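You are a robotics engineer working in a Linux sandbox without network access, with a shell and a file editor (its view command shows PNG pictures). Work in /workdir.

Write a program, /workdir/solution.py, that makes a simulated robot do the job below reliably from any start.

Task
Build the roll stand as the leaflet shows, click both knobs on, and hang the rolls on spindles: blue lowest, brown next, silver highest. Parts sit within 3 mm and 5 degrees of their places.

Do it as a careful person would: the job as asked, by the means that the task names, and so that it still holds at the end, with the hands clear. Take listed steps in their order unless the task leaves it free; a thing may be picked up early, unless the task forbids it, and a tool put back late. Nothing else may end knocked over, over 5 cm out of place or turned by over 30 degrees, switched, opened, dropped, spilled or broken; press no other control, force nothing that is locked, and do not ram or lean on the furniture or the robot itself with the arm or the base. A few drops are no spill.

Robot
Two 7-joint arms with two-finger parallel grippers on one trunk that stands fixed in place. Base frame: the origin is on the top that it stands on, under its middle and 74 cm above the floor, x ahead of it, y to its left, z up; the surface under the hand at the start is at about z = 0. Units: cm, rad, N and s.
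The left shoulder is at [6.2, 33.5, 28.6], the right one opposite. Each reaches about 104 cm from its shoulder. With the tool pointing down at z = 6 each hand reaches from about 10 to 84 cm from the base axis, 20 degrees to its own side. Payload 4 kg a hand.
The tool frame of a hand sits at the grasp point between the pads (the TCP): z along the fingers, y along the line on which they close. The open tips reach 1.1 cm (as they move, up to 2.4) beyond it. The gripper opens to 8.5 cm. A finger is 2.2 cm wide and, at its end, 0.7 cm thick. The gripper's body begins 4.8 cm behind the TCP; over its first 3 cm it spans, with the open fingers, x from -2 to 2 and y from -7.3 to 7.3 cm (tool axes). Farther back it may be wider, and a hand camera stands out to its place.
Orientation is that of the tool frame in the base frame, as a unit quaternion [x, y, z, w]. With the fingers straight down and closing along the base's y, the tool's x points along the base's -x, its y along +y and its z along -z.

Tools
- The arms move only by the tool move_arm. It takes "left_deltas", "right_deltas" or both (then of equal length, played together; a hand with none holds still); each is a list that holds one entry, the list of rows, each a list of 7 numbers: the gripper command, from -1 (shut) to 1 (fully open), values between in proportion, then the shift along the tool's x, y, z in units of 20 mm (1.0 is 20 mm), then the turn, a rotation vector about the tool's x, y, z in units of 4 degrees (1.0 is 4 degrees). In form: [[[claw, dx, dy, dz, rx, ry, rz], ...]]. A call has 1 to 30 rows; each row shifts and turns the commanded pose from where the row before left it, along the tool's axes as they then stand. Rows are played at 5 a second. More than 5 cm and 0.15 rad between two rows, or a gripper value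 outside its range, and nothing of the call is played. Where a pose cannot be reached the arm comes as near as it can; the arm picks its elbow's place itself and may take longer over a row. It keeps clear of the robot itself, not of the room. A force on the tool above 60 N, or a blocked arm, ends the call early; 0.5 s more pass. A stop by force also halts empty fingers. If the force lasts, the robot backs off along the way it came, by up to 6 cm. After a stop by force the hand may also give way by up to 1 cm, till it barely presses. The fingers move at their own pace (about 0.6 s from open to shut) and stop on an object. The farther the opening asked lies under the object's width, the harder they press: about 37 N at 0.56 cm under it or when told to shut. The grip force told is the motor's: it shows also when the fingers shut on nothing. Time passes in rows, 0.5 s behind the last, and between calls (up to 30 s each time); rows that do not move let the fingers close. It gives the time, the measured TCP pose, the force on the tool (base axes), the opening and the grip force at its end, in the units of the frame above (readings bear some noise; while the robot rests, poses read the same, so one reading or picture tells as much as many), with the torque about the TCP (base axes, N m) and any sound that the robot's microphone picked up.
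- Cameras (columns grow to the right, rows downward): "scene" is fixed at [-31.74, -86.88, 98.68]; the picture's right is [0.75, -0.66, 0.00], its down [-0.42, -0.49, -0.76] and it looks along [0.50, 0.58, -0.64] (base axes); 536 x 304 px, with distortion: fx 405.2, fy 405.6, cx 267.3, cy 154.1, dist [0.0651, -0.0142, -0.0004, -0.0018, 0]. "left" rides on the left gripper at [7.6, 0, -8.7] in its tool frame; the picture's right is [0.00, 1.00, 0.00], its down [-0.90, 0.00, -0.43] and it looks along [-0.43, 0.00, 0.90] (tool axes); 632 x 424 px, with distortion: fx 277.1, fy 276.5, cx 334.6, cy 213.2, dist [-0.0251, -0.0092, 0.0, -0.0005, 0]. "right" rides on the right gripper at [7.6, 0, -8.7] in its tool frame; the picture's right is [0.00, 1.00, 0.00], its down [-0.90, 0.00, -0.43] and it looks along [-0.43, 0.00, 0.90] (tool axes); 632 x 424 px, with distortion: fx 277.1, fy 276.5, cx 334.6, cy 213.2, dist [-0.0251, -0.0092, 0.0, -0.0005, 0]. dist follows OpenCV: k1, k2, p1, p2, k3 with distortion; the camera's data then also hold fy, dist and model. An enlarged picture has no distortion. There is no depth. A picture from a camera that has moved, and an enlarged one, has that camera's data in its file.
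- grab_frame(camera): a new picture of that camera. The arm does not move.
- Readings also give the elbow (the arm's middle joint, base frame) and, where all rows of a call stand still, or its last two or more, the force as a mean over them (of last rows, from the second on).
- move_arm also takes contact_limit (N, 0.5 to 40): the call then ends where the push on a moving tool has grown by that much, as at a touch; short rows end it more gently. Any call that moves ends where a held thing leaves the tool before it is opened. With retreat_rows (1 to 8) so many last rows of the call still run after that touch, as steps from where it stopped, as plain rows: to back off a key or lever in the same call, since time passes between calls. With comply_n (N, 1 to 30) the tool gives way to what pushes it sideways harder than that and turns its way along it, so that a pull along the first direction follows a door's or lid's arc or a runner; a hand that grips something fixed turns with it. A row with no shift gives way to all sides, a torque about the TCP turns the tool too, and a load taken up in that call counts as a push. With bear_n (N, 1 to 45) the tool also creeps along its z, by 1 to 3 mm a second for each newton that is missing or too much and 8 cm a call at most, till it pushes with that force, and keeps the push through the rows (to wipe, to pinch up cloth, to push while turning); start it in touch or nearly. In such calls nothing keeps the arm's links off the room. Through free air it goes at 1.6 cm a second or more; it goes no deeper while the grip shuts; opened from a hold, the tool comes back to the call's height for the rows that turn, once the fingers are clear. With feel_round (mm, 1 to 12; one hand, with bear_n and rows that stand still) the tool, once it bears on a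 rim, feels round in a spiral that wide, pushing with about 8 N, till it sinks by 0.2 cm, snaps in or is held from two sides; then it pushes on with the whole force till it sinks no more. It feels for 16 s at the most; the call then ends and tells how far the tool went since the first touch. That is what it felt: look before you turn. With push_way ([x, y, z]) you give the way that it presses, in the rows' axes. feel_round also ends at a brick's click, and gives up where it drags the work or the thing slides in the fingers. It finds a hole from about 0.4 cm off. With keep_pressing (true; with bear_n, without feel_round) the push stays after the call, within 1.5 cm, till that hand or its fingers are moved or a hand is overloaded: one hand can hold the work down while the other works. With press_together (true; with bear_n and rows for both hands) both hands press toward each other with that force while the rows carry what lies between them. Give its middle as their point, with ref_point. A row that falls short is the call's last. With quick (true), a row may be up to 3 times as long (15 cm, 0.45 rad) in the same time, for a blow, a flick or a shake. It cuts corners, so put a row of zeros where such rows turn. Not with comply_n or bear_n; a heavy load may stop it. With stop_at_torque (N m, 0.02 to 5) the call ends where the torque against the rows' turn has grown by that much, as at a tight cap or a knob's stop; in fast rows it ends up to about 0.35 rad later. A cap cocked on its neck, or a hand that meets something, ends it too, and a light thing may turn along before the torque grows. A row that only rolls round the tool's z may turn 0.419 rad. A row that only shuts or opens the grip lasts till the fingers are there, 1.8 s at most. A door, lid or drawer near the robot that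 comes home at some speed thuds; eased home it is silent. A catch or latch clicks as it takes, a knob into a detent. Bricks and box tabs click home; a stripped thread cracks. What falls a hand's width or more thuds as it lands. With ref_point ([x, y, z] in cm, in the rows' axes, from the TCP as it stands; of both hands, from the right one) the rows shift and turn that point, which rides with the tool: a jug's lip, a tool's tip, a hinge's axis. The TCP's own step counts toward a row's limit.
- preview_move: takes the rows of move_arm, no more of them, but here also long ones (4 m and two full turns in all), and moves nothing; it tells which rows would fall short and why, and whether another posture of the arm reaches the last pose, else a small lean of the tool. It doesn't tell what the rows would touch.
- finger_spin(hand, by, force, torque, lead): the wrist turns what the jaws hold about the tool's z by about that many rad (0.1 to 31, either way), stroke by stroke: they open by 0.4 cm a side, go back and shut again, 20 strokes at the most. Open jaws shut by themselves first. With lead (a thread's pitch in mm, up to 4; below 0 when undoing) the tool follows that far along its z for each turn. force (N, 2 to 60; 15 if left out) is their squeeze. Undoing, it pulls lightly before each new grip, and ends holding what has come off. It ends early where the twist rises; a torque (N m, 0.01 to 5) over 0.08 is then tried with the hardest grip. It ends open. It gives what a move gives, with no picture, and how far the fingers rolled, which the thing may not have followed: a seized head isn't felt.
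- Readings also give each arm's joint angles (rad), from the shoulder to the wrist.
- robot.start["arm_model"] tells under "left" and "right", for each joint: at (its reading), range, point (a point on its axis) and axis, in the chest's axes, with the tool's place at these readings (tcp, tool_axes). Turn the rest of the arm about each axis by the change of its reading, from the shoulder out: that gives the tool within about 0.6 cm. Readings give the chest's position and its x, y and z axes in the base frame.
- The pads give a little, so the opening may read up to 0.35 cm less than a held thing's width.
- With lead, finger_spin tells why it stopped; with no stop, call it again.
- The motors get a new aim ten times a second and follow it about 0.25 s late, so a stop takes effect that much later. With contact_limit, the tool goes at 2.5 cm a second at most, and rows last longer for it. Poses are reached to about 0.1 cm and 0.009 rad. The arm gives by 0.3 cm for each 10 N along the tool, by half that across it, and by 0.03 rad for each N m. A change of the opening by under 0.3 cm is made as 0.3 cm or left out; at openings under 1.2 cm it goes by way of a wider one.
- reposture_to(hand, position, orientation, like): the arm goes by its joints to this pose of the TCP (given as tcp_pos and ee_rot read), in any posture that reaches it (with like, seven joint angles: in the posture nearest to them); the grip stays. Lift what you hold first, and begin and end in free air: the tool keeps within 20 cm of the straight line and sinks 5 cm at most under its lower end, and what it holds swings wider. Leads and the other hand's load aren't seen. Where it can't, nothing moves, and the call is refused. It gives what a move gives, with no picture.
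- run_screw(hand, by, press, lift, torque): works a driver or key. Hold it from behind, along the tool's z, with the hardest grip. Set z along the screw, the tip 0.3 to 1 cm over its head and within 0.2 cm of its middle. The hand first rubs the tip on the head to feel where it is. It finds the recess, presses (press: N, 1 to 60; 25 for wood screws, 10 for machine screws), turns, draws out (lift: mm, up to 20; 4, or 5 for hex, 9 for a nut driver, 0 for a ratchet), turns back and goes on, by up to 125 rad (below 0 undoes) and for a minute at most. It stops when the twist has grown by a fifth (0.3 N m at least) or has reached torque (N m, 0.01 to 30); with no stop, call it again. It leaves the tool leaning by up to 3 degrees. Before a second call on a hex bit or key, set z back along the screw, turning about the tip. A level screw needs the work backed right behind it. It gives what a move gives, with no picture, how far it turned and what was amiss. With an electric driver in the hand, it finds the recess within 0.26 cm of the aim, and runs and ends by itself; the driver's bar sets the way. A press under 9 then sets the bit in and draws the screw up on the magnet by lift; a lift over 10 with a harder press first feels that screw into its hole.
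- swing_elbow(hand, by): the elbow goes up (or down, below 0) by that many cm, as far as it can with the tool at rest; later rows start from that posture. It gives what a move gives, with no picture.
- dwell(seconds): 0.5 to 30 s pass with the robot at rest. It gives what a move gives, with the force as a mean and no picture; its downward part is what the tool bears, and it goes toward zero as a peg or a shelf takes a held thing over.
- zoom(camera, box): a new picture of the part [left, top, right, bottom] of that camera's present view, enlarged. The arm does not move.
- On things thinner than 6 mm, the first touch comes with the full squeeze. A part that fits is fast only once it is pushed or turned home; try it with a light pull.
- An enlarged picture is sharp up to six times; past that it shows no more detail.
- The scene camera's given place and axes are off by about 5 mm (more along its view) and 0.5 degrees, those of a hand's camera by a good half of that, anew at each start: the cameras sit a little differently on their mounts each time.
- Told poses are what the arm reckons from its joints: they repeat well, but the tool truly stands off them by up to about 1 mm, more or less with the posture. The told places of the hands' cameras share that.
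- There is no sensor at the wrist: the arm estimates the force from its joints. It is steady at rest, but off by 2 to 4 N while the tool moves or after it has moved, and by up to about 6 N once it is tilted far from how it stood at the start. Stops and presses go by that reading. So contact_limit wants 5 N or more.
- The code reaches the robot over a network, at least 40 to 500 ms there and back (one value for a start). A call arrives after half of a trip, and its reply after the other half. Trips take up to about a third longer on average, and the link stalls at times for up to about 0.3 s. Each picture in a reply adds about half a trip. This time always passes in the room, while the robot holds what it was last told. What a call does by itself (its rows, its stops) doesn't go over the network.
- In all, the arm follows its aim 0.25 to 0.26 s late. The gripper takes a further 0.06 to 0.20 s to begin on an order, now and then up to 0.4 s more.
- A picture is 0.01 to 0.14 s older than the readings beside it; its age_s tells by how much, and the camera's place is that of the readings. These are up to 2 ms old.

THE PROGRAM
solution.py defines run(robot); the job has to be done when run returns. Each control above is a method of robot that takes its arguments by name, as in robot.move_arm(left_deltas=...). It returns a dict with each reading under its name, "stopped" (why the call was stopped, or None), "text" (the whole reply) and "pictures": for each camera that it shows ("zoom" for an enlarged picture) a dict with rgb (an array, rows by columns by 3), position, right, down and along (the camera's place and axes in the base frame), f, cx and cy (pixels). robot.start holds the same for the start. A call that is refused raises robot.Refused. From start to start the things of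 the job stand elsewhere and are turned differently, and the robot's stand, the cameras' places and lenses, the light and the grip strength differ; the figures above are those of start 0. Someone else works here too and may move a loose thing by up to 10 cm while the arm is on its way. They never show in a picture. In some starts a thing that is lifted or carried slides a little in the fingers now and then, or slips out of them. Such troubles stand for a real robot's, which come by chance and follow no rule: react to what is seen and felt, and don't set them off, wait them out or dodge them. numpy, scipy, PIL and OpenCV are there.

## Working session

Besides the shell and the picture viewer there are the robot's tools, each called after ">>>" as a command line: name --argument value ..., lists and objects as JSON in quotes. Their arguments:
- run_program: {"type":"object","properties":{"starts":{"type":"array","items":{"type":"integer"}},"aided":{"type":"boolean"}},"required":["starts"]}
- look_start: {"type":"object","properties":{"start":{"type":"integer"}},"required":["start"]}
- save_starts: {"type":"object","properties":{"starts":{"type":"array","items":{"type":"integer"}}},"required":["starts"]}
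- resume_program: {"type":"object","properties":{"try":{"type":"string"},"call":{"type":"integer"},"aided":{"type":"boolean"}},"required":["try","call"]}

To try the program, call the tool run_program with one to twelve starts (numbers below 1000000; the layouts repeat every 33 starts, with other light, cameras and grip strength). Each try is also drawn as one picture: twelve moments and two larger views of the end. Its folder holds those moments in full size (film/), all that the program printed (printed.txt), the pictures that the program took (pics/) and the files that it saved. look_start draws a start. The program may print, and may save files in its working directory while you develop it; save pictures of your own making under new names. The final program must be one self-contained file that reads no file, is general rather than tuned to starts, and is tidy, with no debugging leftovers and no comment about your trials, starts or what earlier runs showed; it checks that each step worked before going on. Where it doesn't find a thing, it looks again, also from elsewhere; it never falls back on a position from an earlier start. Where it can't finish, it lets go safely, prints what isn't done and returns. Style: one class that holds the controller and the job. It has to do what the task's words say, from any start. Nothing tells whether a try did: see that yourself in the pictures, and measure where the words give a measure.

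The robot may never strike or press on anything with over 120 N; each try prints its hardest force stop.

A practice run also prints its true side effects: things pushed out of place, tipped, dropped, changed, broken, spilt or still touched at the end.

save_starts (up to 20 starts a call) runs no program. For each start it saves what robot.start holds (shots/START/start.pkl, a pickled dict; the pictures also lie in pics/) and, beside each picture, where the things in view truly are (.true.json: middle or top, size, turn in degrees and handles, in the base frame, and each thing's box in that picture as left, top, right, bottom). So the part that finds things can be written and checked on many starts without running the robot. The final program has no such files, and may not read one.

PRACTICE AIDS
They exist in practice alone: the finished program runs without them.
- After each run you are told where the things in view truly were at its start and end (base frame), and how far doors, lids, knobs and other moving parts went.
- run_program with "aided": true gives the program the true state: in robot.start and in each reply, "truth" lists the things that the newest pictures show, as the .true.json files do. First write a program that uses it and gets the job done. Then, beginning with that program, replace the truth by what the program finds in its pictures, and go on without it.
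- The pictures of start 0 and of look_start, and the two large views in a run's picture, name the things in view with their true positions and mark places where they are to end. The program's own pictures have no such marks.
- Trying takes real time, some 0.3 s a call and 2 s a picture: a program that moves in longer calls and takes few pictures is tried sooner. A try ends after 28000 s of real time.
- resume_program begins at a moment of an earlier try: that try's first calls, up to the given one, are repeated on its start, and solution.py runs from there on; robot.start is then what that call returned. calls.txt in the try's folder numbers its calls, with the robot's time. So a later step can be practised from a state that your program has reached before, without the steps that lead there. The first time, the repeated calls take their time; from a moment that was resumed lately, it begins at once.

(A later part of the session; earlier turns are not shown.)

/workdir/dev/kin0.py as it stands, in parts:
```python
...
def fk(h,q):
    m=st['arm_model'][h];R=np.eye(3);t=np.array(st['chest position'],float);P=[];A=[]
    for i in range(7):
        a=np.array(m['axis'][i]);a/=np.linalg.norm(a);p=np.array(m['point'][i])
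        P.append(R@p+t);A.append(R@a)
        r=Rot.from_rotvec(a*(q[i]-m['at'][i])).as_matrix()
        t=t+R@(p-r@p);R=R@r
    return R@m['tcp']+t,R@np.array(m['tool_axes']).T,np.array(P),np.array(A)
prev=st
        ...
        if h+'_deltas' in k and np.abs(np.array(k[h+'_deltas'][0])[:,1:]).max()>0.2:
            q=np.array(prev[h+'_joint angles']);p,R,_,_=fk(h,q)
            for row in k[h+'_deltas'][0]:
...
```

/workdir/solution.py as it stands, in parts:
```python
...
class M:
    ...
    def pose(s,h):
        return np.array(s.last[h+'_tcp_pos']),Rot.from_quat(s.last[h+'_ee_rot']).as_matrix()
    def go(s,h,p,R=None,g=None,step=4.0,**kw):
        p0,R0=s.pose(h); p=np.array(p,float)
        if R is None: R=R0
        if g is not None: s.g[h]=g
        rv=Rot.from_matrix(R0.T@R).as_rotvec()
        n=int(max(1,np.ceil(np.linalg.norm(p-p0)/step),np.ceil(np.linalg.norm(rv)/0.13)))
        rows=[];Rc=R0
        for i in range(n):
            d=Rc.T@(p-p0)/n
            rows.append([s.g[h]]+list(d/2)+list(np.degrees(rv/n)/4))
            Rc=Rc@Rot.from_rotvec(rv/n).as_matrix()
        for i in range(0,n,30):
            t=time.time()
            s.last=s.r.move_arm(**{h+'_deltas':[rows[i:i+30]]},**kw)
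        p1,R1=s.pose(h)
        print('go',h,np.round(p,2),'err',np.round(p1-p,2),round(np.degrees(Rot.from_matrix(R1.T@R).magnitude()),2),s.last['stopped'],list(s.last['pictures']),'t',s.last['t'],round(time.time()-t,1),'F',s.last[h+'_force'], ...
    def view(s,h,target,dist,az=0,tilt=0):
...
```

View /workdir/pics/m.png

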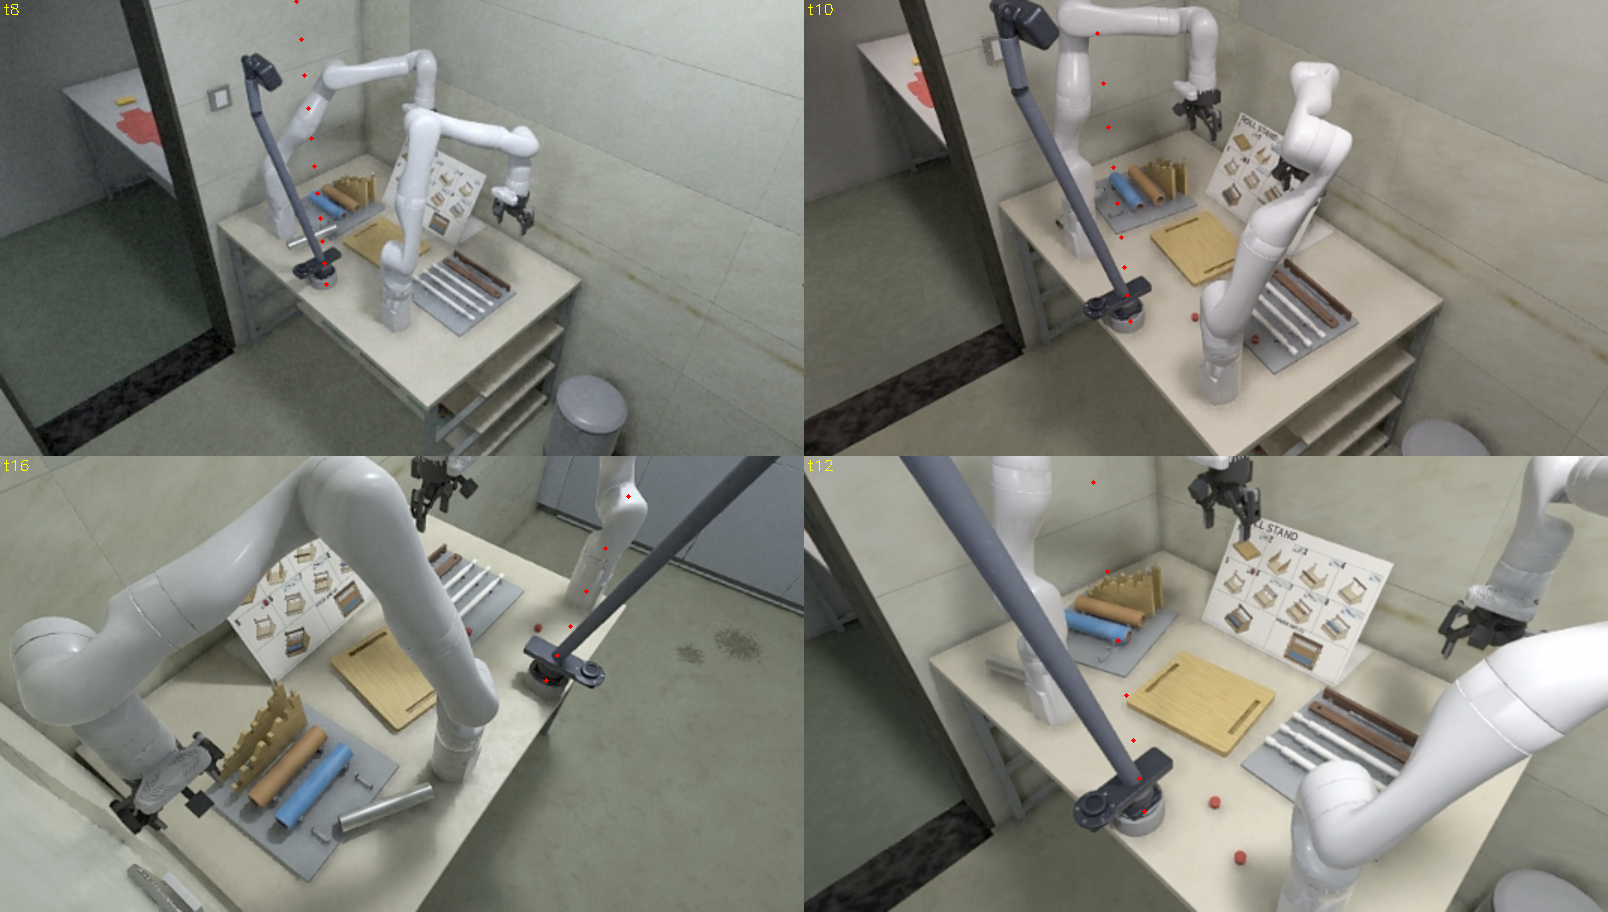

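```bash
cd /workdir
cat > dev/p1_shapes.py <<'E'
"""Builds the roll stand of the leaflet and hangs the three rolls on it.

Parts are found by fitting their outlines to the pictures of the hand cameras.  Grips and paths are
chosen with a model of the arms and the bench, and each step is checked before the next begins.
Lengths are in cm, angles in degrees (joints in rad), and poses are 4 x 4 matrices.
"""
import heapq
import itertools
from functools import lru_cache
from types import SimpleNamespace as Record

import cv2
import numpy as np
from scipy.spatial.transform import Rotation

HANDS = ("left", "right")
OTHER = {"left": "right", "right": "left"}
X, Y, Z = np.eye(3)
OPEN = 8.5


# ---------------------------------------------------------------- poses

def shift(x=0.0, y=0.0, z=0.0):
    pose = np.eye(4)
    pose[:3, 3] = x, y, z
    return pose


def turn(axis, degrees):
    pose = np.eye(4)
    pose[:3, :3] = cv2.Rodrigues(np.asarray(axis, float) * np.radians(degrees))[0]
    return pose


def frame(x, y, origin=(0, 0, 0)):
    """The pose with this x axis, and its y axis as near to y as can be."""
    pose = shift(*origin)
    z = unit(np.cross(x, y))
    pose[:3, :3] = np.column_stack([unit(x), np.cross(z, unit(x)), z])
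    return pose


def motion(step):
    """The pose for six numbers: a shift and a rotation vector in degrees."""
    return shift(*step[:3]) @ turn(step[3:], 1.0)


def gap(a, b):
    """The six numbers that lead from pose a to pose b, in a's axes."""
    between = inverse(a) @ b
    return np.r_[between[:3, 3], Rotation.from_matrix(between[:3, :3]).as_rotvec(degrees=True)]


def inverse(pose):
    back = np.eye(4)
    back[:3, :3] = pose[:3, :3].T
    back[:3, 3] = -pose[:3, :3].T @ pose[:3, 3]
    return back


def moved(pose, points):
    return points @ pose[:3, :3].T + pose[:3, 3]


def norm(vectors):
    return np.sqrt(np.sum(np.square(vectors), axis=-1))


def unit(vectors):
    return np.asarray(vectors, float) / np.maximum(norm(vectors), 1e-9)[..., None]


def heading(vector):
    return np.degrees(np.arctan2(vector[1], vector[0]))


def angle(a, b):
    return np.degrees(np.arccos(np.clip(unit(a) @ unit(b), -1, 1)))


def spaced(a, b, step):
    """Evenly spaced points between a and b, the ends left out."""
    count = max(1, int(round(norm(np.subtract(b, a)) / step)))
    return np.add(a, np.outer((np.arange(count) + 0.5) / count, np.subtract(b, a)))


def line(stops, step=4.0, degrees=8.0):
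    """Poses along the straight lines through the stops, the first stop left out."""
    poses = []
    for a, b in zip(stops, stops[1:]):
        way = gap(a, b)
        count = max(1, int(np.ceil(norm(way[:3]) / step)), int(np.ceil(norm(way[3:]) / degrees)))
        poses += [a @ motion(way * (k + 1) / count) for k in range(count)]
    return poses


# ---------------------------------------------------------------- shapes

GRID = 0.05


def solid(rings, span=None, place=np.eye(4)):
    """An outline with its holes, drawn out along z over the span, or without a span spun about x."""
    rings = [np.array(ring, float) for ring in rings]
    if span is None:
        rings = [np.vstack([rings[0], rings[0][::-1] * [1, -1]])]
    low, high = rings[0].min(0), rings[0].max(0)
    corner = low - 1.0
    inside = np.zeros(np.ceil((high + 1.0 - corner) / GRID).astype(int)[::-1], np.uint8)
    cv2.fillPoly(inside, [np.round((ring - corner) / GRID * 16).astype(np.int32) for ring in rings], 1, shift=4)
    field = GRID * (cv2.distanceTransform(1 - inside, cv2.DIST_L2, 5) - cv2.distanceTransform(inside, cv2.DIST_L2, 5))
    depth = span or (low[1], high[1])
    return Record(rings=rings, span=span, place=place, back=inverse(place), corner=corner, field=field + GRID * inside,
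                  low=np.r_[low, depth[0]], high=np.r_[high, depth[1]])


def depth_in(piece, points):
    """Signed distance to a solid, of points in its own axes."""
    flat = points[..., :2] if piece.span else np.stack([points[..., 0], norm(points[..., 1:])], -1)
    cell = (flat - piece.corner) / GRID
    held = np.clip(cell, 0, np.array(piece.field.shape[::-1]) - 1)
    index = np.rint(held).astype(int)
    across = piece.field[index[..., 1], index[..., 0]]
    beyond = GRID * norm(cell - held)
    across = np.where(beyond > 0, np.maximum(np.hypot(across, beyond), 0.9 + beyond), across)
    if not piece.span:
        return across
    along = np.maximum(piece.span[0] - points[..., 2], points[..., 2] - piece.span[1])
    return np.where((across > 0) & (along > 0), np.hypot(across, along), np.maximum(across, along))


def distance(shape, points):
    return np.min([depth_in(piece, moved(piece.back, points)) for piece in shape.solids], axis=0)


def edge_points(piece, step):
    """Rows of point, direction and the normals of both faces, along the sharp edges of a solid."""
    rows = []
    if not piece.span:
        profile = piece.rings[0][:len(piece.rings[0]) // 2]
        for before, at, after in zip(profile, profile[1:], profile[2:]):
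            normals = unit(np.array([at - before, after - at]))[:, ::-1] * [-1, 1]
            for a in np.linspace(0, 2 * np.pi, max(16, int(2 * np.pi * at[1] / step)), endpoint=False):
                out = np.array([0, np.cos(a), np.sin(a)])
                rows.append([at[0] * X + at[1] * out, np.cross(X, out)] + [n[0] * X + n[1] * out for n in normals])
    for k, ring in enumerate(piece.rings if piece.span else []):
        ring = np.c_[ring, np.zeros(len(ring))]
        ways = unit(np.roll(ring, -1, 0) - ring)
        outward = np.sign(np.cross(ring, np.roll(ring, -1, 0))[:, 2].sum()) * (-1 if k else 1)
        normals = outward * np.cross(ways, Z)
        for i, (a, b) in enumerate(zip(ring, np.roll(ring, -1, 0))):
            for height, face in zip(piece.span, (-Z, Z)):
                rows += [[p + height * Z, ways[i], normals[i], face] for p in spaced(a, b, step)]
            if angle(ways[i - 1], ways[i]) > 24:
                rows += [[p, Z, normals[i - 1], normals[i]]
                         for p in spaced(a + piece.span[0] * Z, a + piece.span[1] * Z, step)]
    rows = np.array(rows) @ piece.place[:3, :3].T
    rows[:, 0] += piece.place[:3, 3]
    return rows


def skin_points(piece, step):
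    """Rows of point and normal, spread over the faces of a solid."""
    rows = []
    if piece.span:
        cells = np.array(list(itertools.product(*[spaced([a], [b], step)[:, 0] for a, b in zip(piece.low, piece.high)][:2], [0.0])))
        cells = cells[depth_in(piece, cells + np.mean(piece.span) * Z) < -0.2]
        rows += [[p + height * Z, face] for height, face in zip(piece.span, (-Z, Z)) for p in cells]
        ring = np.c_[piece.rings[0], np.full(len(piece.rings[0]), np.mean(piece.span))]
        outward = np.sign(np.cross(ring, np.roll(ring, -1, 0))[:, 2].sum())
        for a, b in zip(ring, np.roll(ring, -1, 0)):
            rows += [[p, outward * np.cross(unit(b - a), Z)] for p in spaced(a, b, step)]
    else:
        profile = piece.rings[0][:len(piece.rings[0]) // 2]
        for a, b in zip(profile, profile[1:]):
            n = unit(b - a)[::-1] * [-1, 1]
            for p, t in itertools.product(spaced(a, b, step), np.linspace(0, 2 * np.pi, 12, endpoint=False)):
                out = np.array([0, np.cos(t), np.sin(t)])
                rows.append([p[0] * X + p[1] * out, n[0] * X + n[1] * out])
    rows = np.array(rows) @ piece.place[:3, :3].T
    rows[:, 0] += piece.place[:3, 3]
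    return rows


def shape(solids, colour=None, step=0.4, width=None):
    """A rigid thing; width is what the fingers span when they hold it."""
    edges = np.vstack([edge_points(piece, step) for piece in solids])
    skin = np.vstack([skin_points(piece, 2 * step) for piece in solids])
    points = np.vstack([edges[::2, 0], skin[:, 0]])
    middle = (points.min(0) + points.max(0)) / 2
    return Record(solids=solids, colour=colour, width=width, edges=edges, skin=skin, points=points,
                  middle=middle, radius=norm(points - middle).max())


def oblong(x, y, radius=0.0, at=(0, 0)):
    """Outline with half sizes x and y, and rounded corners."""
    ring = []
    for k, signs in enumerate([(1, 1), (-1, 1), (-1, -1), (1, -1)]):
        for a in np.radians(90 * k + (np.linspace(0, 90, 5) if radius else np.zeros(1))):
            ring.append(np.multiply(signs, [x - radius, y - radius]) + radius * np.array([np.cos(a), np.sin(a)]) + at)
    return ring


def circle(radius, at):
    return [np.add(at, [radius * np.cos(a), radius * np.sin(a)]) for a in np.radians(np.arange(0, 360, 20))]


def mirrored(half):
    return [(-x, y) for x, y in half[::-1]] + list(half)


def notch(x, floor, half, rise, flare):
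    """A panel's notch, from its higher side to its lower one."""
    top, (wider, lower) = floor + rise, flare
    side = [(half + wider, top), (half, top - lower), (half, floor)]
    return [(x + a, y) for a, y in side] + [(x - a, y) for a, y in side[::-1]]


def roll_shape(radius, colour):
    return shape([solid([[(-10, CORE), (-10, radius), (10, radius), (10, CORE), (-10, CORE)]])], colour, width=2 * radius)


def tray_shape(cradles, height, reach):
    posts = [solid([oblong(reach, 0.5, at=(x, y))], (1, height)) for x in cradles for y in (-7.7, 7.7)]
    return shape([solid([oblong(15, 15)], (0, 1))] + posts, step=2.0)


# The stand's axes: x along the spindles, y from the low front to the high back, z up from the bench.
SLOT_X, BASE_TOP = 11.4, 2.0
RAIL_Y, RAIL_FLOOR, RAIL_NOTCH = -9.2, 2.3, 1.2
STUD_Y, POST_TOP, STUD_TOP = 9.3, 12.6, 14.7
SEATS = {"silver": (5.5, 7.8), "brown": (0.0, 5.8), "blue": (-5.5, 3.8)}
CORE, SPINDLE_RADIUS, NECK_RADIUS, SPINDLE_END = 1.35, 0.8, 0.45, 14.5
KNOB_HEIGHT = 2.1

PANEL_OUTLINE = ([(-10.5, 0), (-6, 0), (-6, -0.8), (-5.8, -1), (5.8, -1), (6, -0.8), (6, 0), (10.5, 0),
                  (10.5, POST_TOP), (8.3, POST_TOP), (8.3, 9.8)]
                 + notch(*SEATS["silver"], 0.55, 2.0, (0.35, 0.7)) + [(3.7, 9.8), (1.8, 7.8)]
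                 + notch(*SEATS["brown"], 0.55, 2.0, (0.35, 0.7)) + [(-1.8, 7.8), (-3.7, 5.8)]
                 + notch(*SEATS["blue"], 0.55, 2.0, (0.35, 0.7)) + [(-7.3, 5.8), (-8.0, 3.5)]
                 + notch(RAIL_Y, RAIL_FLOOR, 0.59, 1.2, (0.12, 0.3)) + [(-10.5, 3.5)])
STUD = solid([[(0, 0), (0, 0.4), (2.0, 0.4), (2.1, 0.3), (2.1, 0)]], place=frame(Y, -X, (STUD_Y, POST_TOP, 0)))
SHAPES = {
    "base": shape([solid([oblong(13.5, 11, 1.0)] + [oblong(0.65, 6.05, at=(x, 0)) for x in (-SLOT_X, SLOT_X)],
                         (0, BASE_TOP))], "wood", step=0.5),
    "panel": shape([solid([PANEL_OUTLINE], (-0.6, 0.6)), STUD], "wood", step=0.3, width=1.2),
    "rail": shape([solid([mirrored([(10.58, -1.5), (10.73, -1.2), (10.73, -0.3), (12.07, -0.3), (12.07, -1.2),
                                    (12.22, -1.5), (13.3, -1.5), (13.3, 1.5)])], (-0.5, 0.5))], "dark", step=0.3, width=1.0),
    "tie": shape([solid([oblong(13.3, 1.4, 0.55)] + [circle(0.5, (x, 0)) for x in (-SLOT_X, SLOT_X)],
                        (-0.5, 0.5))], "dark", step=0.3, width=2.8),
    "knob": shape([solid([[(-1.05, 0.6), (-1.05, 0.97), (0.6, 1.06), (1.05, 0.7), (1.05, 0), (0.35, 0), (0.35, 0.45),
                           (-0.9, 0.45), (-1.05, 0.6)]])], "red", step=0.15, width=2.1),
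    "spindle": shape([solid([mirrored([(10.2, 0.8), (10.5, 0.45), (12.3, 0.45), (12.6, 0.8), (14.2, 0.8),
                                       (SPINDLE_END, 0.5), (SPINDLE_END, 0)])])], "white", step=0.3, width=1.6),
    "silver": roll_shape(1.75, "silver"),
    "brown": roll_shape(2.15, "brown"),
    "blue": roll_shape(2.05, "blue"),
    "left tray": tray_shape((-11, -4, 3.3), 3.5, 2.5),
    "right tray": tray_shape((-7.3, -2.5, 2.3, 7.6), 2.4, 1.7),
    "mast foot": shape([solid([oblong(9.5, 3, at=(-1.5, 0))], (0, 11)), solid([circle(5.5, (0, 0))], (0, 8))], step=3.0),
}
UPRIGHT = frame(X, Z)


def tip_depth(opening):
    """How far the finger tips reach beyond the TCP at this opening."""
    return np.sqrt(5.72 ** 2 - (3.71 - (OPEN - opening) / 2) ** 2) - 3.25


@lru_cache(maxsize=None)
def finger_pieces(opening):
    """Convex pieces of one finger: half width along x, and outline in the tool's y and z."""
    pad, tip = opening / 2, tip_depth(opening)
    knuckle = [np.interp(opening, (0, 3, 5.5, OPEN), v) for v in ((5.7, 6.1, 6.3, 6.35), (-6.7, -7.3, -8.05, -9.0))]
    return [(1.1, [(pad, tip), (pad + 0.7, tip), (pad + 0.7, tip - 3.8), (pad, tip - 3.8)]),
            (0.7, [(pad + 0.7, tip - 0.7), (pad + 1.3, tip - 0.7), (pad + 1.3, tip - 3.8), (pad + 0.7, tip - 3.8)]),
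            (1.4, [(pad + 1.3, tip - 3.8), (pad + 3.1, tip - 4.6), (knuckle[0] + 0.65, knuckle[1]),
                   (knuckle[0], knuckle[1] - 0.6), (pad + 1.3, tip - 5.4)]),
            (1.9, [(pad + 0.1, tip - 3.9), (pad + 1.3, tip - 3.9), (2.2, -8.0), (0.7, -8.0)])]


@lru_cache(maxsize=None)
def hand_balls(opening):
    """The hand as rows of x, y, z and radius in the tool's axes, with the room that each needs."""
    balls = []
    for k, (half, outline) in enumerate(finger_pieces(opening)):
        for a, b in zip(outline, outline[1:] + outline[:1]):
            for y, z in [a] + list(spaced(a, b, 0.6 if k < 2 else 1.0)):
                balls += [(x, side * y, z, 0.1 if k < 2 else 0.3) for x in (-half, 0, half) for side in (-1, 1)]
    balls += [(x, y, -5.8, 1.5) for x in (-1, 1) for y in (-2, 0, 2)]
    balls += [(0, y, -8.3, 3.0) for y in (-2, 2)]
    balls += [(0, 0, z, 4.6) for z in (-11.5, -14.5)] + [(0, 0, z, 5.0) for z in (-18, -22, -26)]
    balls += [(x, y, z, 1.7) for x, z in ((8.0, -9.4), (8.6, -11.0), (5.5, -11.8)) for y in (-1.1, 1.1)]
    balls += [(-4.0, y, z, 1.9) for y in (-1.2, 1.2) for z in (-9.5, -11.8)]
    balls += [(5.0, y, -16.5, 3.4) for y in (-2.2, 2.2)]
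    return np.array(balls)


class Trouble(Exception):
    """A step did not work out."""
E
cat > dev/p2_arm.py <<'E'


class RollStand:
    """The robot's controller and the job."""

    def __init__(self, robot):
        self.robot = robot
        self.arms = {hand: self.arm_model(hand) for hand in HANDS}
        self.joints, self.tool, self.width = {}, {}, {}
        self.read(robot.start)
        self.asked = {hand: OPEN for hand in HANDS}
        self.holds = {hand: None for hand in HANDS}
        self.mount = {hand: np.eye(4) for hand in HANDS}
        self.white = {}
        self.parts = {}
        self.fixtures = [self.new_part("mast foot", np.eye(4))]
        self.limits = [(Z, 19.0), (-X, -62.0), (-Y, -max(50.0, self.tool["left"][1, 3] + 9))]
        self.done = []

    @staticmethod
    def new_part(kind, pose, name=None):
        return Record(name=name or kind, kind=kind, shape=SHAPES[kind], pose=pose, grip=None, placed=False)

    # ------------------------------------------------------------ the arms' model

    def arm_model(self, hand):
        """Joint axes and tool pose with all joints at zero, where the arm points straight up."""
        told = self.robot.start["arm_model"][hand]
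        chest = shift(*self.robot.start["chest position"])
        chest[:3, :3] = np.transpose(self.robot.start["chest axes"])
        points, axes = [], []
        for point, axis, at in zip(told["point"], unit(told["axis"]), told["at"]):
            points.append(moved(chest, np.array(point)))
            axes.append(chest[:3, :3] @ axis)
            chest = chest @ shift(*point) @ turn(axis, -np.degrees(at)) @ inverse(shift(*point))
        points, axes = np.array(points), np.array(axes)
        skew = np.zeros((7, 4, 4))
        skew[:, :3, :3] = np.cross(np.eye(3), axes[:, None])
        skew[:, :3, 3] = np.cross(points, axes)
        tool = chest @ frame(*told["tool_axes"][:2], told["tcp"])
        low, high = np.transpose(told["range"])
        return Record(points=np.c_[points, np.ones(7)], axes=axes, skew=skew, square=skew @ skew, tool=tool,
                      low=np.maximum(low + 0.06, [-9, -9, -9, 0.3, -9, -9, -9]), high=high - [.06, .06, .06, .03, .06, .04, .06])

    def forward(self, hand, joints):
        """The tool's pose, and a point on each joint's axis and its direction."""
        arm = self.arms[hand]
        links = np.eye(4) + np.sin(joints)[:, None, None] * arm.skew + (1 - np.cos(joints))[:, None, None] * arm.square
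        for k in range(1, 7):
            links[k] = links[k - 1] @ links[k]
        return (links[6] @ arm.tool, np.einsum("kij,kj->ki", links[:, :3], arm.points),
                np.einsum("kij,kj->ki", links[:, :3, :3], arm.axes))

    def follow(self, hand, joints, poses):
        """The postures that the arm takes along these poses, or None where a joint runs out."""
        arm, postures = self.arms[hand], []
        low, high = np.minimum(arm.low, joints), np.maximum(arm.high, joints)
        for pose in poses:
            joints = self.settle(hand, joints, pose)
            if joints is None or np.any(joints < low - 0.01) or np.any(joints > high + 0.01):
                return None
            postures.append(joints)
        return postures

    def settle(self, hand, joints, pose):
        """The posture at this pose that the least joint motion leads to."""
        for _ in range(8):
            tool, points, axes = self.forward(hand, joints)
            error = np.r_[(pose[:3, 3] - tool[:3, 3]) / 100, cv2.Rodrigues(pose[:3, :3] @ tool[:3, :3].T)[0][:, 0]]
            if norm(error) < 5e-4:
                return joints
            jacobian = np.vstack([np.cross(axes, tool[:3, 3] - points).T / 100, axes.T])
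            joints = joints + jacobian.T @ np.linalg.solve(jacobian @ jacobian.T + 1e-5 * np.eye(6), error)
        return None

    def postures(self, hand, pose):
        """Elbow-up postures at this pose, the easiest first."""
        arm = self.arms[hand]
        shoulder = np.r_[arm.points[0, :2], arm.points[1, 2]]
        upper, fore, last = np.diff([arm.points[1, 2], arm.points[3, 2], arm.points[5, 2], arm.tool[2, 3]])
        span = pose[:3, 3] - last * pose[:3, 2] - shoulder
        reach, along = norm(span), unit(span)
        if not 24 < reach < upper + fore - 0.7:
            return []
        foot = (upper ** 2 - fore ** 2 + reach ** 2) / (2 * reach)
        signs = np.sign(arm.axes.sum(1))

        def splits(rotation):
            first, second = np.arctan2(rotation[1, 2], rotation[0, 2]), np.arccos(np.clip(rotation[2, 2], -1, 1))
            third = np.arctan2(rotation[2, 1], -rotation[2, 0])
            return [(first, second, third), (first + np.pi, -second, third + np.pi)]

        found = []
        for swivel in (1, 15, -15, 35, -35, 55, -55):
            aside = turn(along, swivel)[:3, :3] @ unit(Z - along * along[2])
            to_elbow = foot * along + np.sqrt(upper ** 2 - foot ** 2) * aside
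            hinge = unit(np.cross(to_elbow, span))
            first = np.column_stack([np.cross(hinge, unit(to_elbow)), hinge, unit(to_elbow)])
            bend = angle(to_elbow, span - to_elbow)
            rest = (first @ turn(Y, bend)[:3, :3]).T @ pose[:3, :3] @ arm.tool[:3, :3].T
            for a, b in itertools.product(splits(first), splits(rest)):
                joints = (signs * np.r_[a, np.radians(bend), b] + np.pi) % (2 * np.pi) - np.pi
                if np.all(joints > arm.low - 0.05) and np.all(joints < arm.high + 0.05):
                    strain = abs(swivel) / 40 + 0.3 * np.sum(joints[[0, 2, 4]] ** 2) + 0.3 * norm(joints - self.joints[hand])
                    found.append((strain, joints))
        settled = [self.settle(hand, joints, pose) for _, joints in sorted(found, key=lambda item: item[0])[:7]]
        return [q for q in settled if q is not None and np.all(q > arm.low) and np.all(q < arm.high)]

    # ------------------------------------------------------------ room around the arms

    def arm_balls(self, hand, joints):
        """The upper arm and the forearm as rows of x, y, z and radius."""
        points = self.forward(hand, joints)[1]
        centres = np.vstack([np.linspace(points[1], points[3], 9)[2:], np.linspace(points[3], points[5], 8)[1:]])
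        return np.c_[centres, np.r_[np.full(6, 5.5), 7.0, np.full(6, 5.0), 6.0]]

    def trunk_balls(self):
        """The arms' columns and shoulders, and the mast."""
        balls = [(-0.27 * z, 0, 8 + z, 3.0) for z in range(0, 100, 4)]
        for arm in self.arms.values():
            x, y = arm.points[0, :2]
            balls += [(x, y, z, 4.8) for z in np.arange(0, 23, 2.0)] + [(x, y, 25.5, 5.8), (x, y, 29, 6.3)]
        return np.array(balls)

    def load_points(self, hand):
        """What this hand carries, as points in the tool's axes."""
        loads = [moved(part.grip, part.shape.points[::3]) for part in self.holds[hand] or []]
        return np.vstack(loads) if loads else np.zeros((0, 3))

    def standing_balls(self, hand):
        """An arm with its hand as it stands now, in a coarse form."""
        balls = hand_balls(round(self.width[hand], 1))
        fine = balls[:, 3] < 1
        load = self.load_points(hand)[::6]
        balls = np.vstack([balls[~fine], balls[fine][::7] + [0, 0, 0, 0.6], np.c_[load, np.ones(len(load))]])
        return np.vstack([self.arm_balls(hand, self.joints[hand]), np.c_[moved(self.tool[hand], balls[:, :3]), balls[:, 3]]])

    def obstacles(self, hand, without=(), alone=False):
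        """All that this hand has to keep clear of; alone leaves out the other arm."""
        things = [part for part in list(self.parts.values()) + self.fixtures
                  if part.grip is None and not any(part is left_out for left_out in without)]
        balls = self.trunk_balls() if alone else np.vstack([self.trunk_balls(), self.standing_balls(OTHER[hand]) + [0, 0, 0, 1.0]])
        return Record(things=things, balls=balls)

    def room(self, balls, obstacles):
        """The least distance between these balls and the obstacles."""
        centres, radii = balls[:, :3], balls[:, 3]
        least = min(np.min(centres @ normal - offset - radii) for normal, offset in self.limits)
        low, high = centres.min(0) - 12, centres.max(0) + 12
        for thing in obstacles.things:
            near = norm(centres - moved(thing.pose, thing.shape.middle)) - radii < thing.shape.radius + 4
            if near.any():
                least = min(least, np.min(distance(thing.shape, moved(inverse(thing.pose), centres[near])) - radii[near]))
        others = obstacles.balls[np.all((obstacles.balls[:, :3] > low) & (obstacles.balls[:, :3] < high), axis=1)]
        if len(others):
            squares = np.sum(centres ** 2, 1)[:, None] + np.sum(others[:, :3] ** 2, 1) - 2 * centres @ others[:, :3].T
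            least = min(least, np.min(np.sqrt(np.maximum(squares, 0)) - radii[:, None] - others[:, 3]))
        return least

    def hand_room(self, poses, opening, obstacles, load=None, enough=-np.inf):
        """The least room for the hand and its load over these poses; it gives up below enough."""
        balls = hand_balls(round(opening, 1))
        if load is not None and len(load):
            balls = np.vstack([balls, np.c_[load, np.zeros(len(load))]])
        least = np.inf
        for pose in poses:
            least = min(least, self.room(np.c_[moved(pose, balls[:, :3]), balls[:, 3]], obstacles))
            if least < enough:
                break
        return least

    def arm_room(self, hand, postures, obstacles):
        """The least room for the arm's links, and between the hand and its own upper arm."""
        least = np.inf
        for joints in postures:
            balls, tool = self.arm_balls(hand, joints), self.forward(hand, joints)[0]
            fist = moved(tool, np.array([[0, 0, 0], [0, 0, -6], [3, 0, -10], [0, 0, -14]]))
            least = min(least, self.room(balls[1:], obstacles), np.min(norm(fist[:, None] - balls[:5, :3])) - 12)
        return least

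    def posture_for(self, hand, stops, obstacles):
        """A posture at the first stop from which the arm can go through all the others."""
        poses = line(stops, 3.0)
        for joints in self.postures(hand, stops[0]):
            rest = self.follow(hand, joints, poses)
            if rest is not None and self.arm_room(hand, [joints] + rest[::-2], obstacles) > 1.0:
                return joints
        return None

    # ------------------------------------------------------------ moving

    def read(self, reply):
        for hand in HANDS:
            self.joints[hand] = np.array(reply[hand + "_joint angles"])
            self.tool[hand] = shift(*reply[hand + "_tcp_pos"])
            self.tool[hand][:3, :3] = Rotation.from_quat(reply[hand + "_ee_rot"]).as_matrix()
            self.width[hand] = float(np.clip(reply[hand + "_grip_width"], 0, OPEN))
        self.reply = reply

    def carry_on(self, reply):
        """Takes in a reply, and moves what the hands hold along with them."""
        self.read(reply)
        for hand in HANDS:
            for part in self.holds[hand] or []:
                part.pose = self.tool[hand] @ part.grip
        return reply["stopped"]

    def rows(self, hand, poses):
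        grip = 2 * self.asked[hand] / OPEN - 1
        steps = [gap(a, b) for a, b in zip([self.tool[hand]] + poses, poses)]
        return [[grip] + [float(v) for v in step / [2, 2, 2, 4, 4, 4]] for step in steps]

    def play(self, hand, poses, **options):
        """Moves the tool through the poses; gives why it was stopped, if it was."""
        for first in range(0, len(poses), 30):
            rows = self.rows(hand, poses[first:first + 30])
            stopped = self.carry_on(self.robot.move_arm(**{hand + "_deltas": [rows]}, **options))
            if stopped:
                return stopped
        return None

    def move(self, hand, *stops, step=3.0):
        """A move in free air along straight lines."""
        stopped = self.play(hand, line([self.tool[hand], *stops], step))
        if stopped or norm(gap(self.tool[hand], stops[-1])[:3]) > 1.0:
            raise Trouble(f"the {hand} hand did not get there ({stopped})")

    def home_in(self, hand, pose):
        """A move, and then small ones until the tool stands right at the pose."""
        for _ in range(3):
            off = gap(self.tool[hand], pose)
            if norm(off[:3]) < 0.06 and norm(off[3:]) < 0.2:
                break
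            self.move(hand, pose, step=2.0)

    def fingers(self, hand, opening):
        self.asked[hand] = float(np.clip(opening, 0, OPEN))
        self.play(hand, [self.tool[hand]])

    def sweep_is_clear(self, hand, a, b, obstacles, margin):
        """Whether the arm can swing by its joints from posture a to posture b."""
        count = int(np.abs(b - a).max() / 0.07) + 2
        postures = np.linspace(a, b, count)
        poses = [self.forward(hand, joints)[0] for joints in postures]
        places = np.array([pose[:3, 3] for pose in poses])
        if np.max(norm(places - np.linspace(places[0], places[-1], count))) > 14 or places[:, 2].min() < places[[0, -1], 2].min() - 3:
            return False
        opening, load = self.width[hand], self.load_points(hand)
        need = min(margin, self.hand_room([poses[0], poses[-1]], opening, obstacles, load) - 0.3)
        middle_first = sorted(range(1, count - 1), key=lambda k: (k % 4 > 0, abs(k - count / 2)))
        if self.hand_room([poses[k] for k in middle_first], opening, obstacles, load, need) < need:
            return False
        return self.arm_room(hand, postures[::3], obstacles) > min(1.0, self.arm_room(hand, [a, b], obstacles) - 0.3)

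    def route(self, hand, goal, margin):
        """Postures that lead from the present one to the goal by clear swings, or None."""
        obstacles, start = self.obstacles(hand), self.joints[hand]
        nodes = [start, goal]
        for end in (start, goal):
            pose = self.forward(hand, end)[0]
            outward = unit((pose[:3, 3] - self.arms[hand].points[0, :3]) * [1, 1, 0])
            for way in (8 * Z, 16 * Z, 26 * Z, -10 * pose[:3, 2], 12 * Z + 10 * outward, 22 * Z + 14 * outward):
                postures = self.follow(hand, end, line([pose, shift(*way) @ pose]))
                nodes += postures[-1:] if postures else []
        for a, b in itertools.product([start], [goal]):
            for share in (0.3, 0.5, 0.7):
                between = a + share * (b - a)
                pose = self.forward(hand, between)[0]
                for place in (np.r_[pose[:2, 3], 30.0], np.r_[pose[:2, 3], 40.0], np.r_[36.0, 0.5 * pose[1, 3], 36.0]):
                    postures = self.follow(hand, between, line([pose, shift(*(place - pose[:3, 3])) @ pose]))
                    nodes += postures[-1:] if postures else []
        opening, load = self.width[hand], self.load_points(hand)
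        nodes[2:] = [q for q in nodes[2:] if self.hand_room([self.forward(hand, q)[0]], opening, obstacles, load) > margin]

        def length(i, j):
            return norm((nodes[i] - nodes[j]) * [1, 2, 1, 2, 0.5, 1, 0.3])

        queue, reached = [(0.0, 0.0, [0])], set()
        while queue:
            _, cost, path = heapq.heappop(queue)
            last = path[-1]
            if last in reached or (last and not self.sweep_is_clear(hand, nodes[path[-2]], nodes[last], obstacles, margin)):
                continue
            if last == 1:
                return [nodes[k] for k in path[1:]]
            reached.add(last)
            for k in set(range(len(nodes))) - reached:
                total = cost + length(last, k) + 0.5
                heapq.heappush(queue, (total + length(k, 1), total, path + [k]))
        return None

    def travel(self, hand, goal):
        """Takes the arm to a posture, round whatever stands in the way."""
        postures = self.route(hand, goal, 3.0) or self.route(hand, goal, 1.2)
        if postures is None:
            raise Trouble(f"no clear way for the {hand} arm")
        for joints in postures:
            pose = self.forward(hand, joints)[0]
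            try:
                reply = self.robot.reposture_to(hand=hand, position=pose[:3, 3].tolist(), like=joints.tolist(),
                                                orientation=Rotation.from_matrix(pose[:3, :3]).as_quat().tolist())
            except self.robot.Refused as refusal:
                raise Trouble(f"the {hand} arm cannot swing there ({refusal})") from None
            stopped = self.carry_on(reply)
            if stopped:
                raise Trouble(f"the {hand} arm was stopped on its way ({stopped})")

    def visit(self, hand, poses):
        """Takes the hand to the first of these poses that it can get to; tells whether it did."""
        obstacles = self.obstacles(hand)
        for pose in poses:
            if self.hand_room([pose], self.width[hand], obstacles, self.load_points(hand)) > 1.5:
                joints = self.posture_for(hand, [pose], obstacles)
                if joints is not None:
                    try:
                        self.travel(hand, joints)
                        return True
                    except Trouble as trouble:
                        print(trouble)
        return False
E
cat > build.py <<'E'
import sys,glob
src=''.join(open(f).read() for f in sorted(glob.glob('/workdir/dev/p[0-9]_*.py')))
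open('/workdir/dev/rs.py','w').write(src)
if len(sys.argv)>1:
    src+='\n\n'+open('/workdir/dev/rec.py').read()+'\n'+open(sys.argv[1]).read()
open('/workdir/solution.py','w').write(src)
E
cat > dev/rec.py <<'E'
import pickle, time, traceback
np.set_printoptions(precision=2, suppress=True, linewidth=200)
class Rec:
    def __init__(s, r):
        s._r = r; s.start = r.start; s.Refused = r.Refused; s.f = open('log.pkl', 'wb'); s.t0 = time.time(); s.sim = 0; s.n = 0
        s.put('start', {}, r.start)
    def put(s, n, k, o):
        if isinstance(o, dict):
            o = dict(o); o['pictures'] = {c: {a: (cv2.imencode('.png', b)[1] if a == 'rgb' else b) for a, b in p.items()} for c, p in o.get('pictures', {}).items()}
        pickle.dump((n, k, o), s.f); s.f.flush()
    def __getattr__(s, n):
        def f(**k):
            t = time.time()
            try:
                o = getattr(s._r, n)(**k)
            except s.Refused as e:
                s.put(n, k, str(e)); raise
            s.sim += time.time() - t; s.n += 1
            s.put(n, k, o)
            return o
        return f
E
cat > dev/h_survey.py <<'E'
DOWN = frame(-X, Y)
def viewpoint(target, reach, yaw, lean):
    tool = turn(Z, yaw) @ turn(Y, 25.4 - lean) @ DOWN
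    along = tool[:3, :3] @ unit(np.array([-0.429, 0, 0.903]))
    return shift(*(np.array(target) - reach * along - tool[:3, :3] @ [7.65, 0, -8.66])) @ tool
def run(robot):
    robot = Rec(robot); j = RollStand(robot)
    tr = robot.start['truth']
    base = [t for t in tr if t['name'] == 'roll stand base'][0]
    B = np.array(base['centre']) + [0, 0, 1]
    def see(hand, poses):
        t = time.time(); s = robot.sim
        ok = j.visit(hand, poses)
        print(hand, ok, j.tool[hand][:3, 3], j.joints[hand], 't', j.reply['t'], 'real', round(time.time() - t, 1), 'sim', round(robot.sim - s, 1))
        if ok: robot.grab_frame(camera=hand)
    see('left', [viewpoint((24, 36, 0), 50, 0, 0)])
    see('right', [viewpoint((24, -30, 0), 50, 0, 0)])
    see('right', [viewpoint((40, -12, 0), 48, 0, 10)])
    ties = [t for t in tr if t['name'] == 'tie bar']
    ty = ties[0]['centre'][1] if ties else B[1] - 36
    j.limits = [(Z, 7.0), (-X, -62.0), (-Y, -(ty + 90))]
    j.fixtures.append(Record(shape=shape([solid([oblong(14, 16)], (0, 17))], step=3), pose=shift(44, ty + 67, 0), grip=None))
    for yaw, lean in ((-70, 5), (50, 25), (-5, 0)):
        see('right', [viewpoint(B, r, yaw * k, lean) for k in (1, .7, .4) for r in (30, 36)])
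    see('right', [viewpoint((20, -42, 0), 45, -20, 0)])
    for yaw, lean in ((70, 5), (-50, 25), (5, 0)):
        see('left', [viewpoint(B, r, yaw * k, lean) for k in (1, .7, .4) for r in (30, 36)])
    see('left', [viewpoint((40, ty + 67, 5), 42, 0, 5)])
    print(time.time() - robot.t0, robot.sim)
E
python3 build.py dev/h_survey.py; python3 - <<'E'
import sys,pickle,time; sys.path.insert(0,'dev')
t=time.time()
from rs import *
print(time.time()-t,{k:(len(v.edges),len(v.skin)) for k,v in SHAPES.items()},len(hand_balls(3.0)))
st=pickle.load(open('shots/0/start.pkl','rb'))
j=RollStand(Record(start=st))
for h in HANDS:
    print(np.round(gap(j.forward(h,j.joints[h])[0],j.tool[h]),2),j.joints[h])
    t=time.time();print(np.round(j.postures(h,j.tool[h]),2),time.time()-t)
E
```

```text
1.0754883289337158 {'base': (640, 1198), 'panel': (736, 1077), 'rail': (472, 525), 'tie': (468, 514), 'knob': (181, 240), 'spindle': (192, 648), 'silver': (75, 624), 'brown': (87, 624), 'blue': (85, 624), 'left tray': (220, 196), 'right tray': (252, 208), 'mast foot': (84, 40)} 487
[ 0.05 -0.07 -0.   -0.04  0.04  0.09] [ 0.344  0.394 -0.34   1.297  0.129  1.471  2.466]
[[ 0.59  0.37  0.04  1.31 -0.01  1.47  2.59]
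 [ 0.23  0.42 -0.54  1.29  0.21  1.48  2.39]
 [ 0.91  0.39  0.54  1.32 -0.2   1.48  2.75]
 [-0.02  0.57 -1.07  1.28  0.49  1.57  2.17]
 [ 1.21  0.51  1.1   1.33 -0.45  1.56  2.98]
 [-0.1   0.74 -1.43  1.28  0.74  1.7   1.97]] 0.0036706924438476562
[-0.04  0.09 -0.01 -0.1  -0.06 -0.07] [-0.925  0.752 -1.646  1.744  0.754  1.496  2.321]
[[-0.67  0.3  -0.86  1.75  0.24  1.2   2.89]
 [-0.91  0.51 -1.35  1.74  0.52  1.31  2.59]
 [ 0.7   0.24  0.88  1.79 -0.2   1.2  -2.91]
 [-0.93  0.73 -1.62  1.74  0.73  1.47  2.35]
 [ 1.    0.44  1.43  1.8  -0.45  1.3  -2.6 ]
 [ 1.02  0.67  1.72  1.8  -0.67  1.48 -2.34]
 [ 2.12 -0.48  1.74  1.8   0.49  1.29  2.63]] 0.0033347606658935547
```

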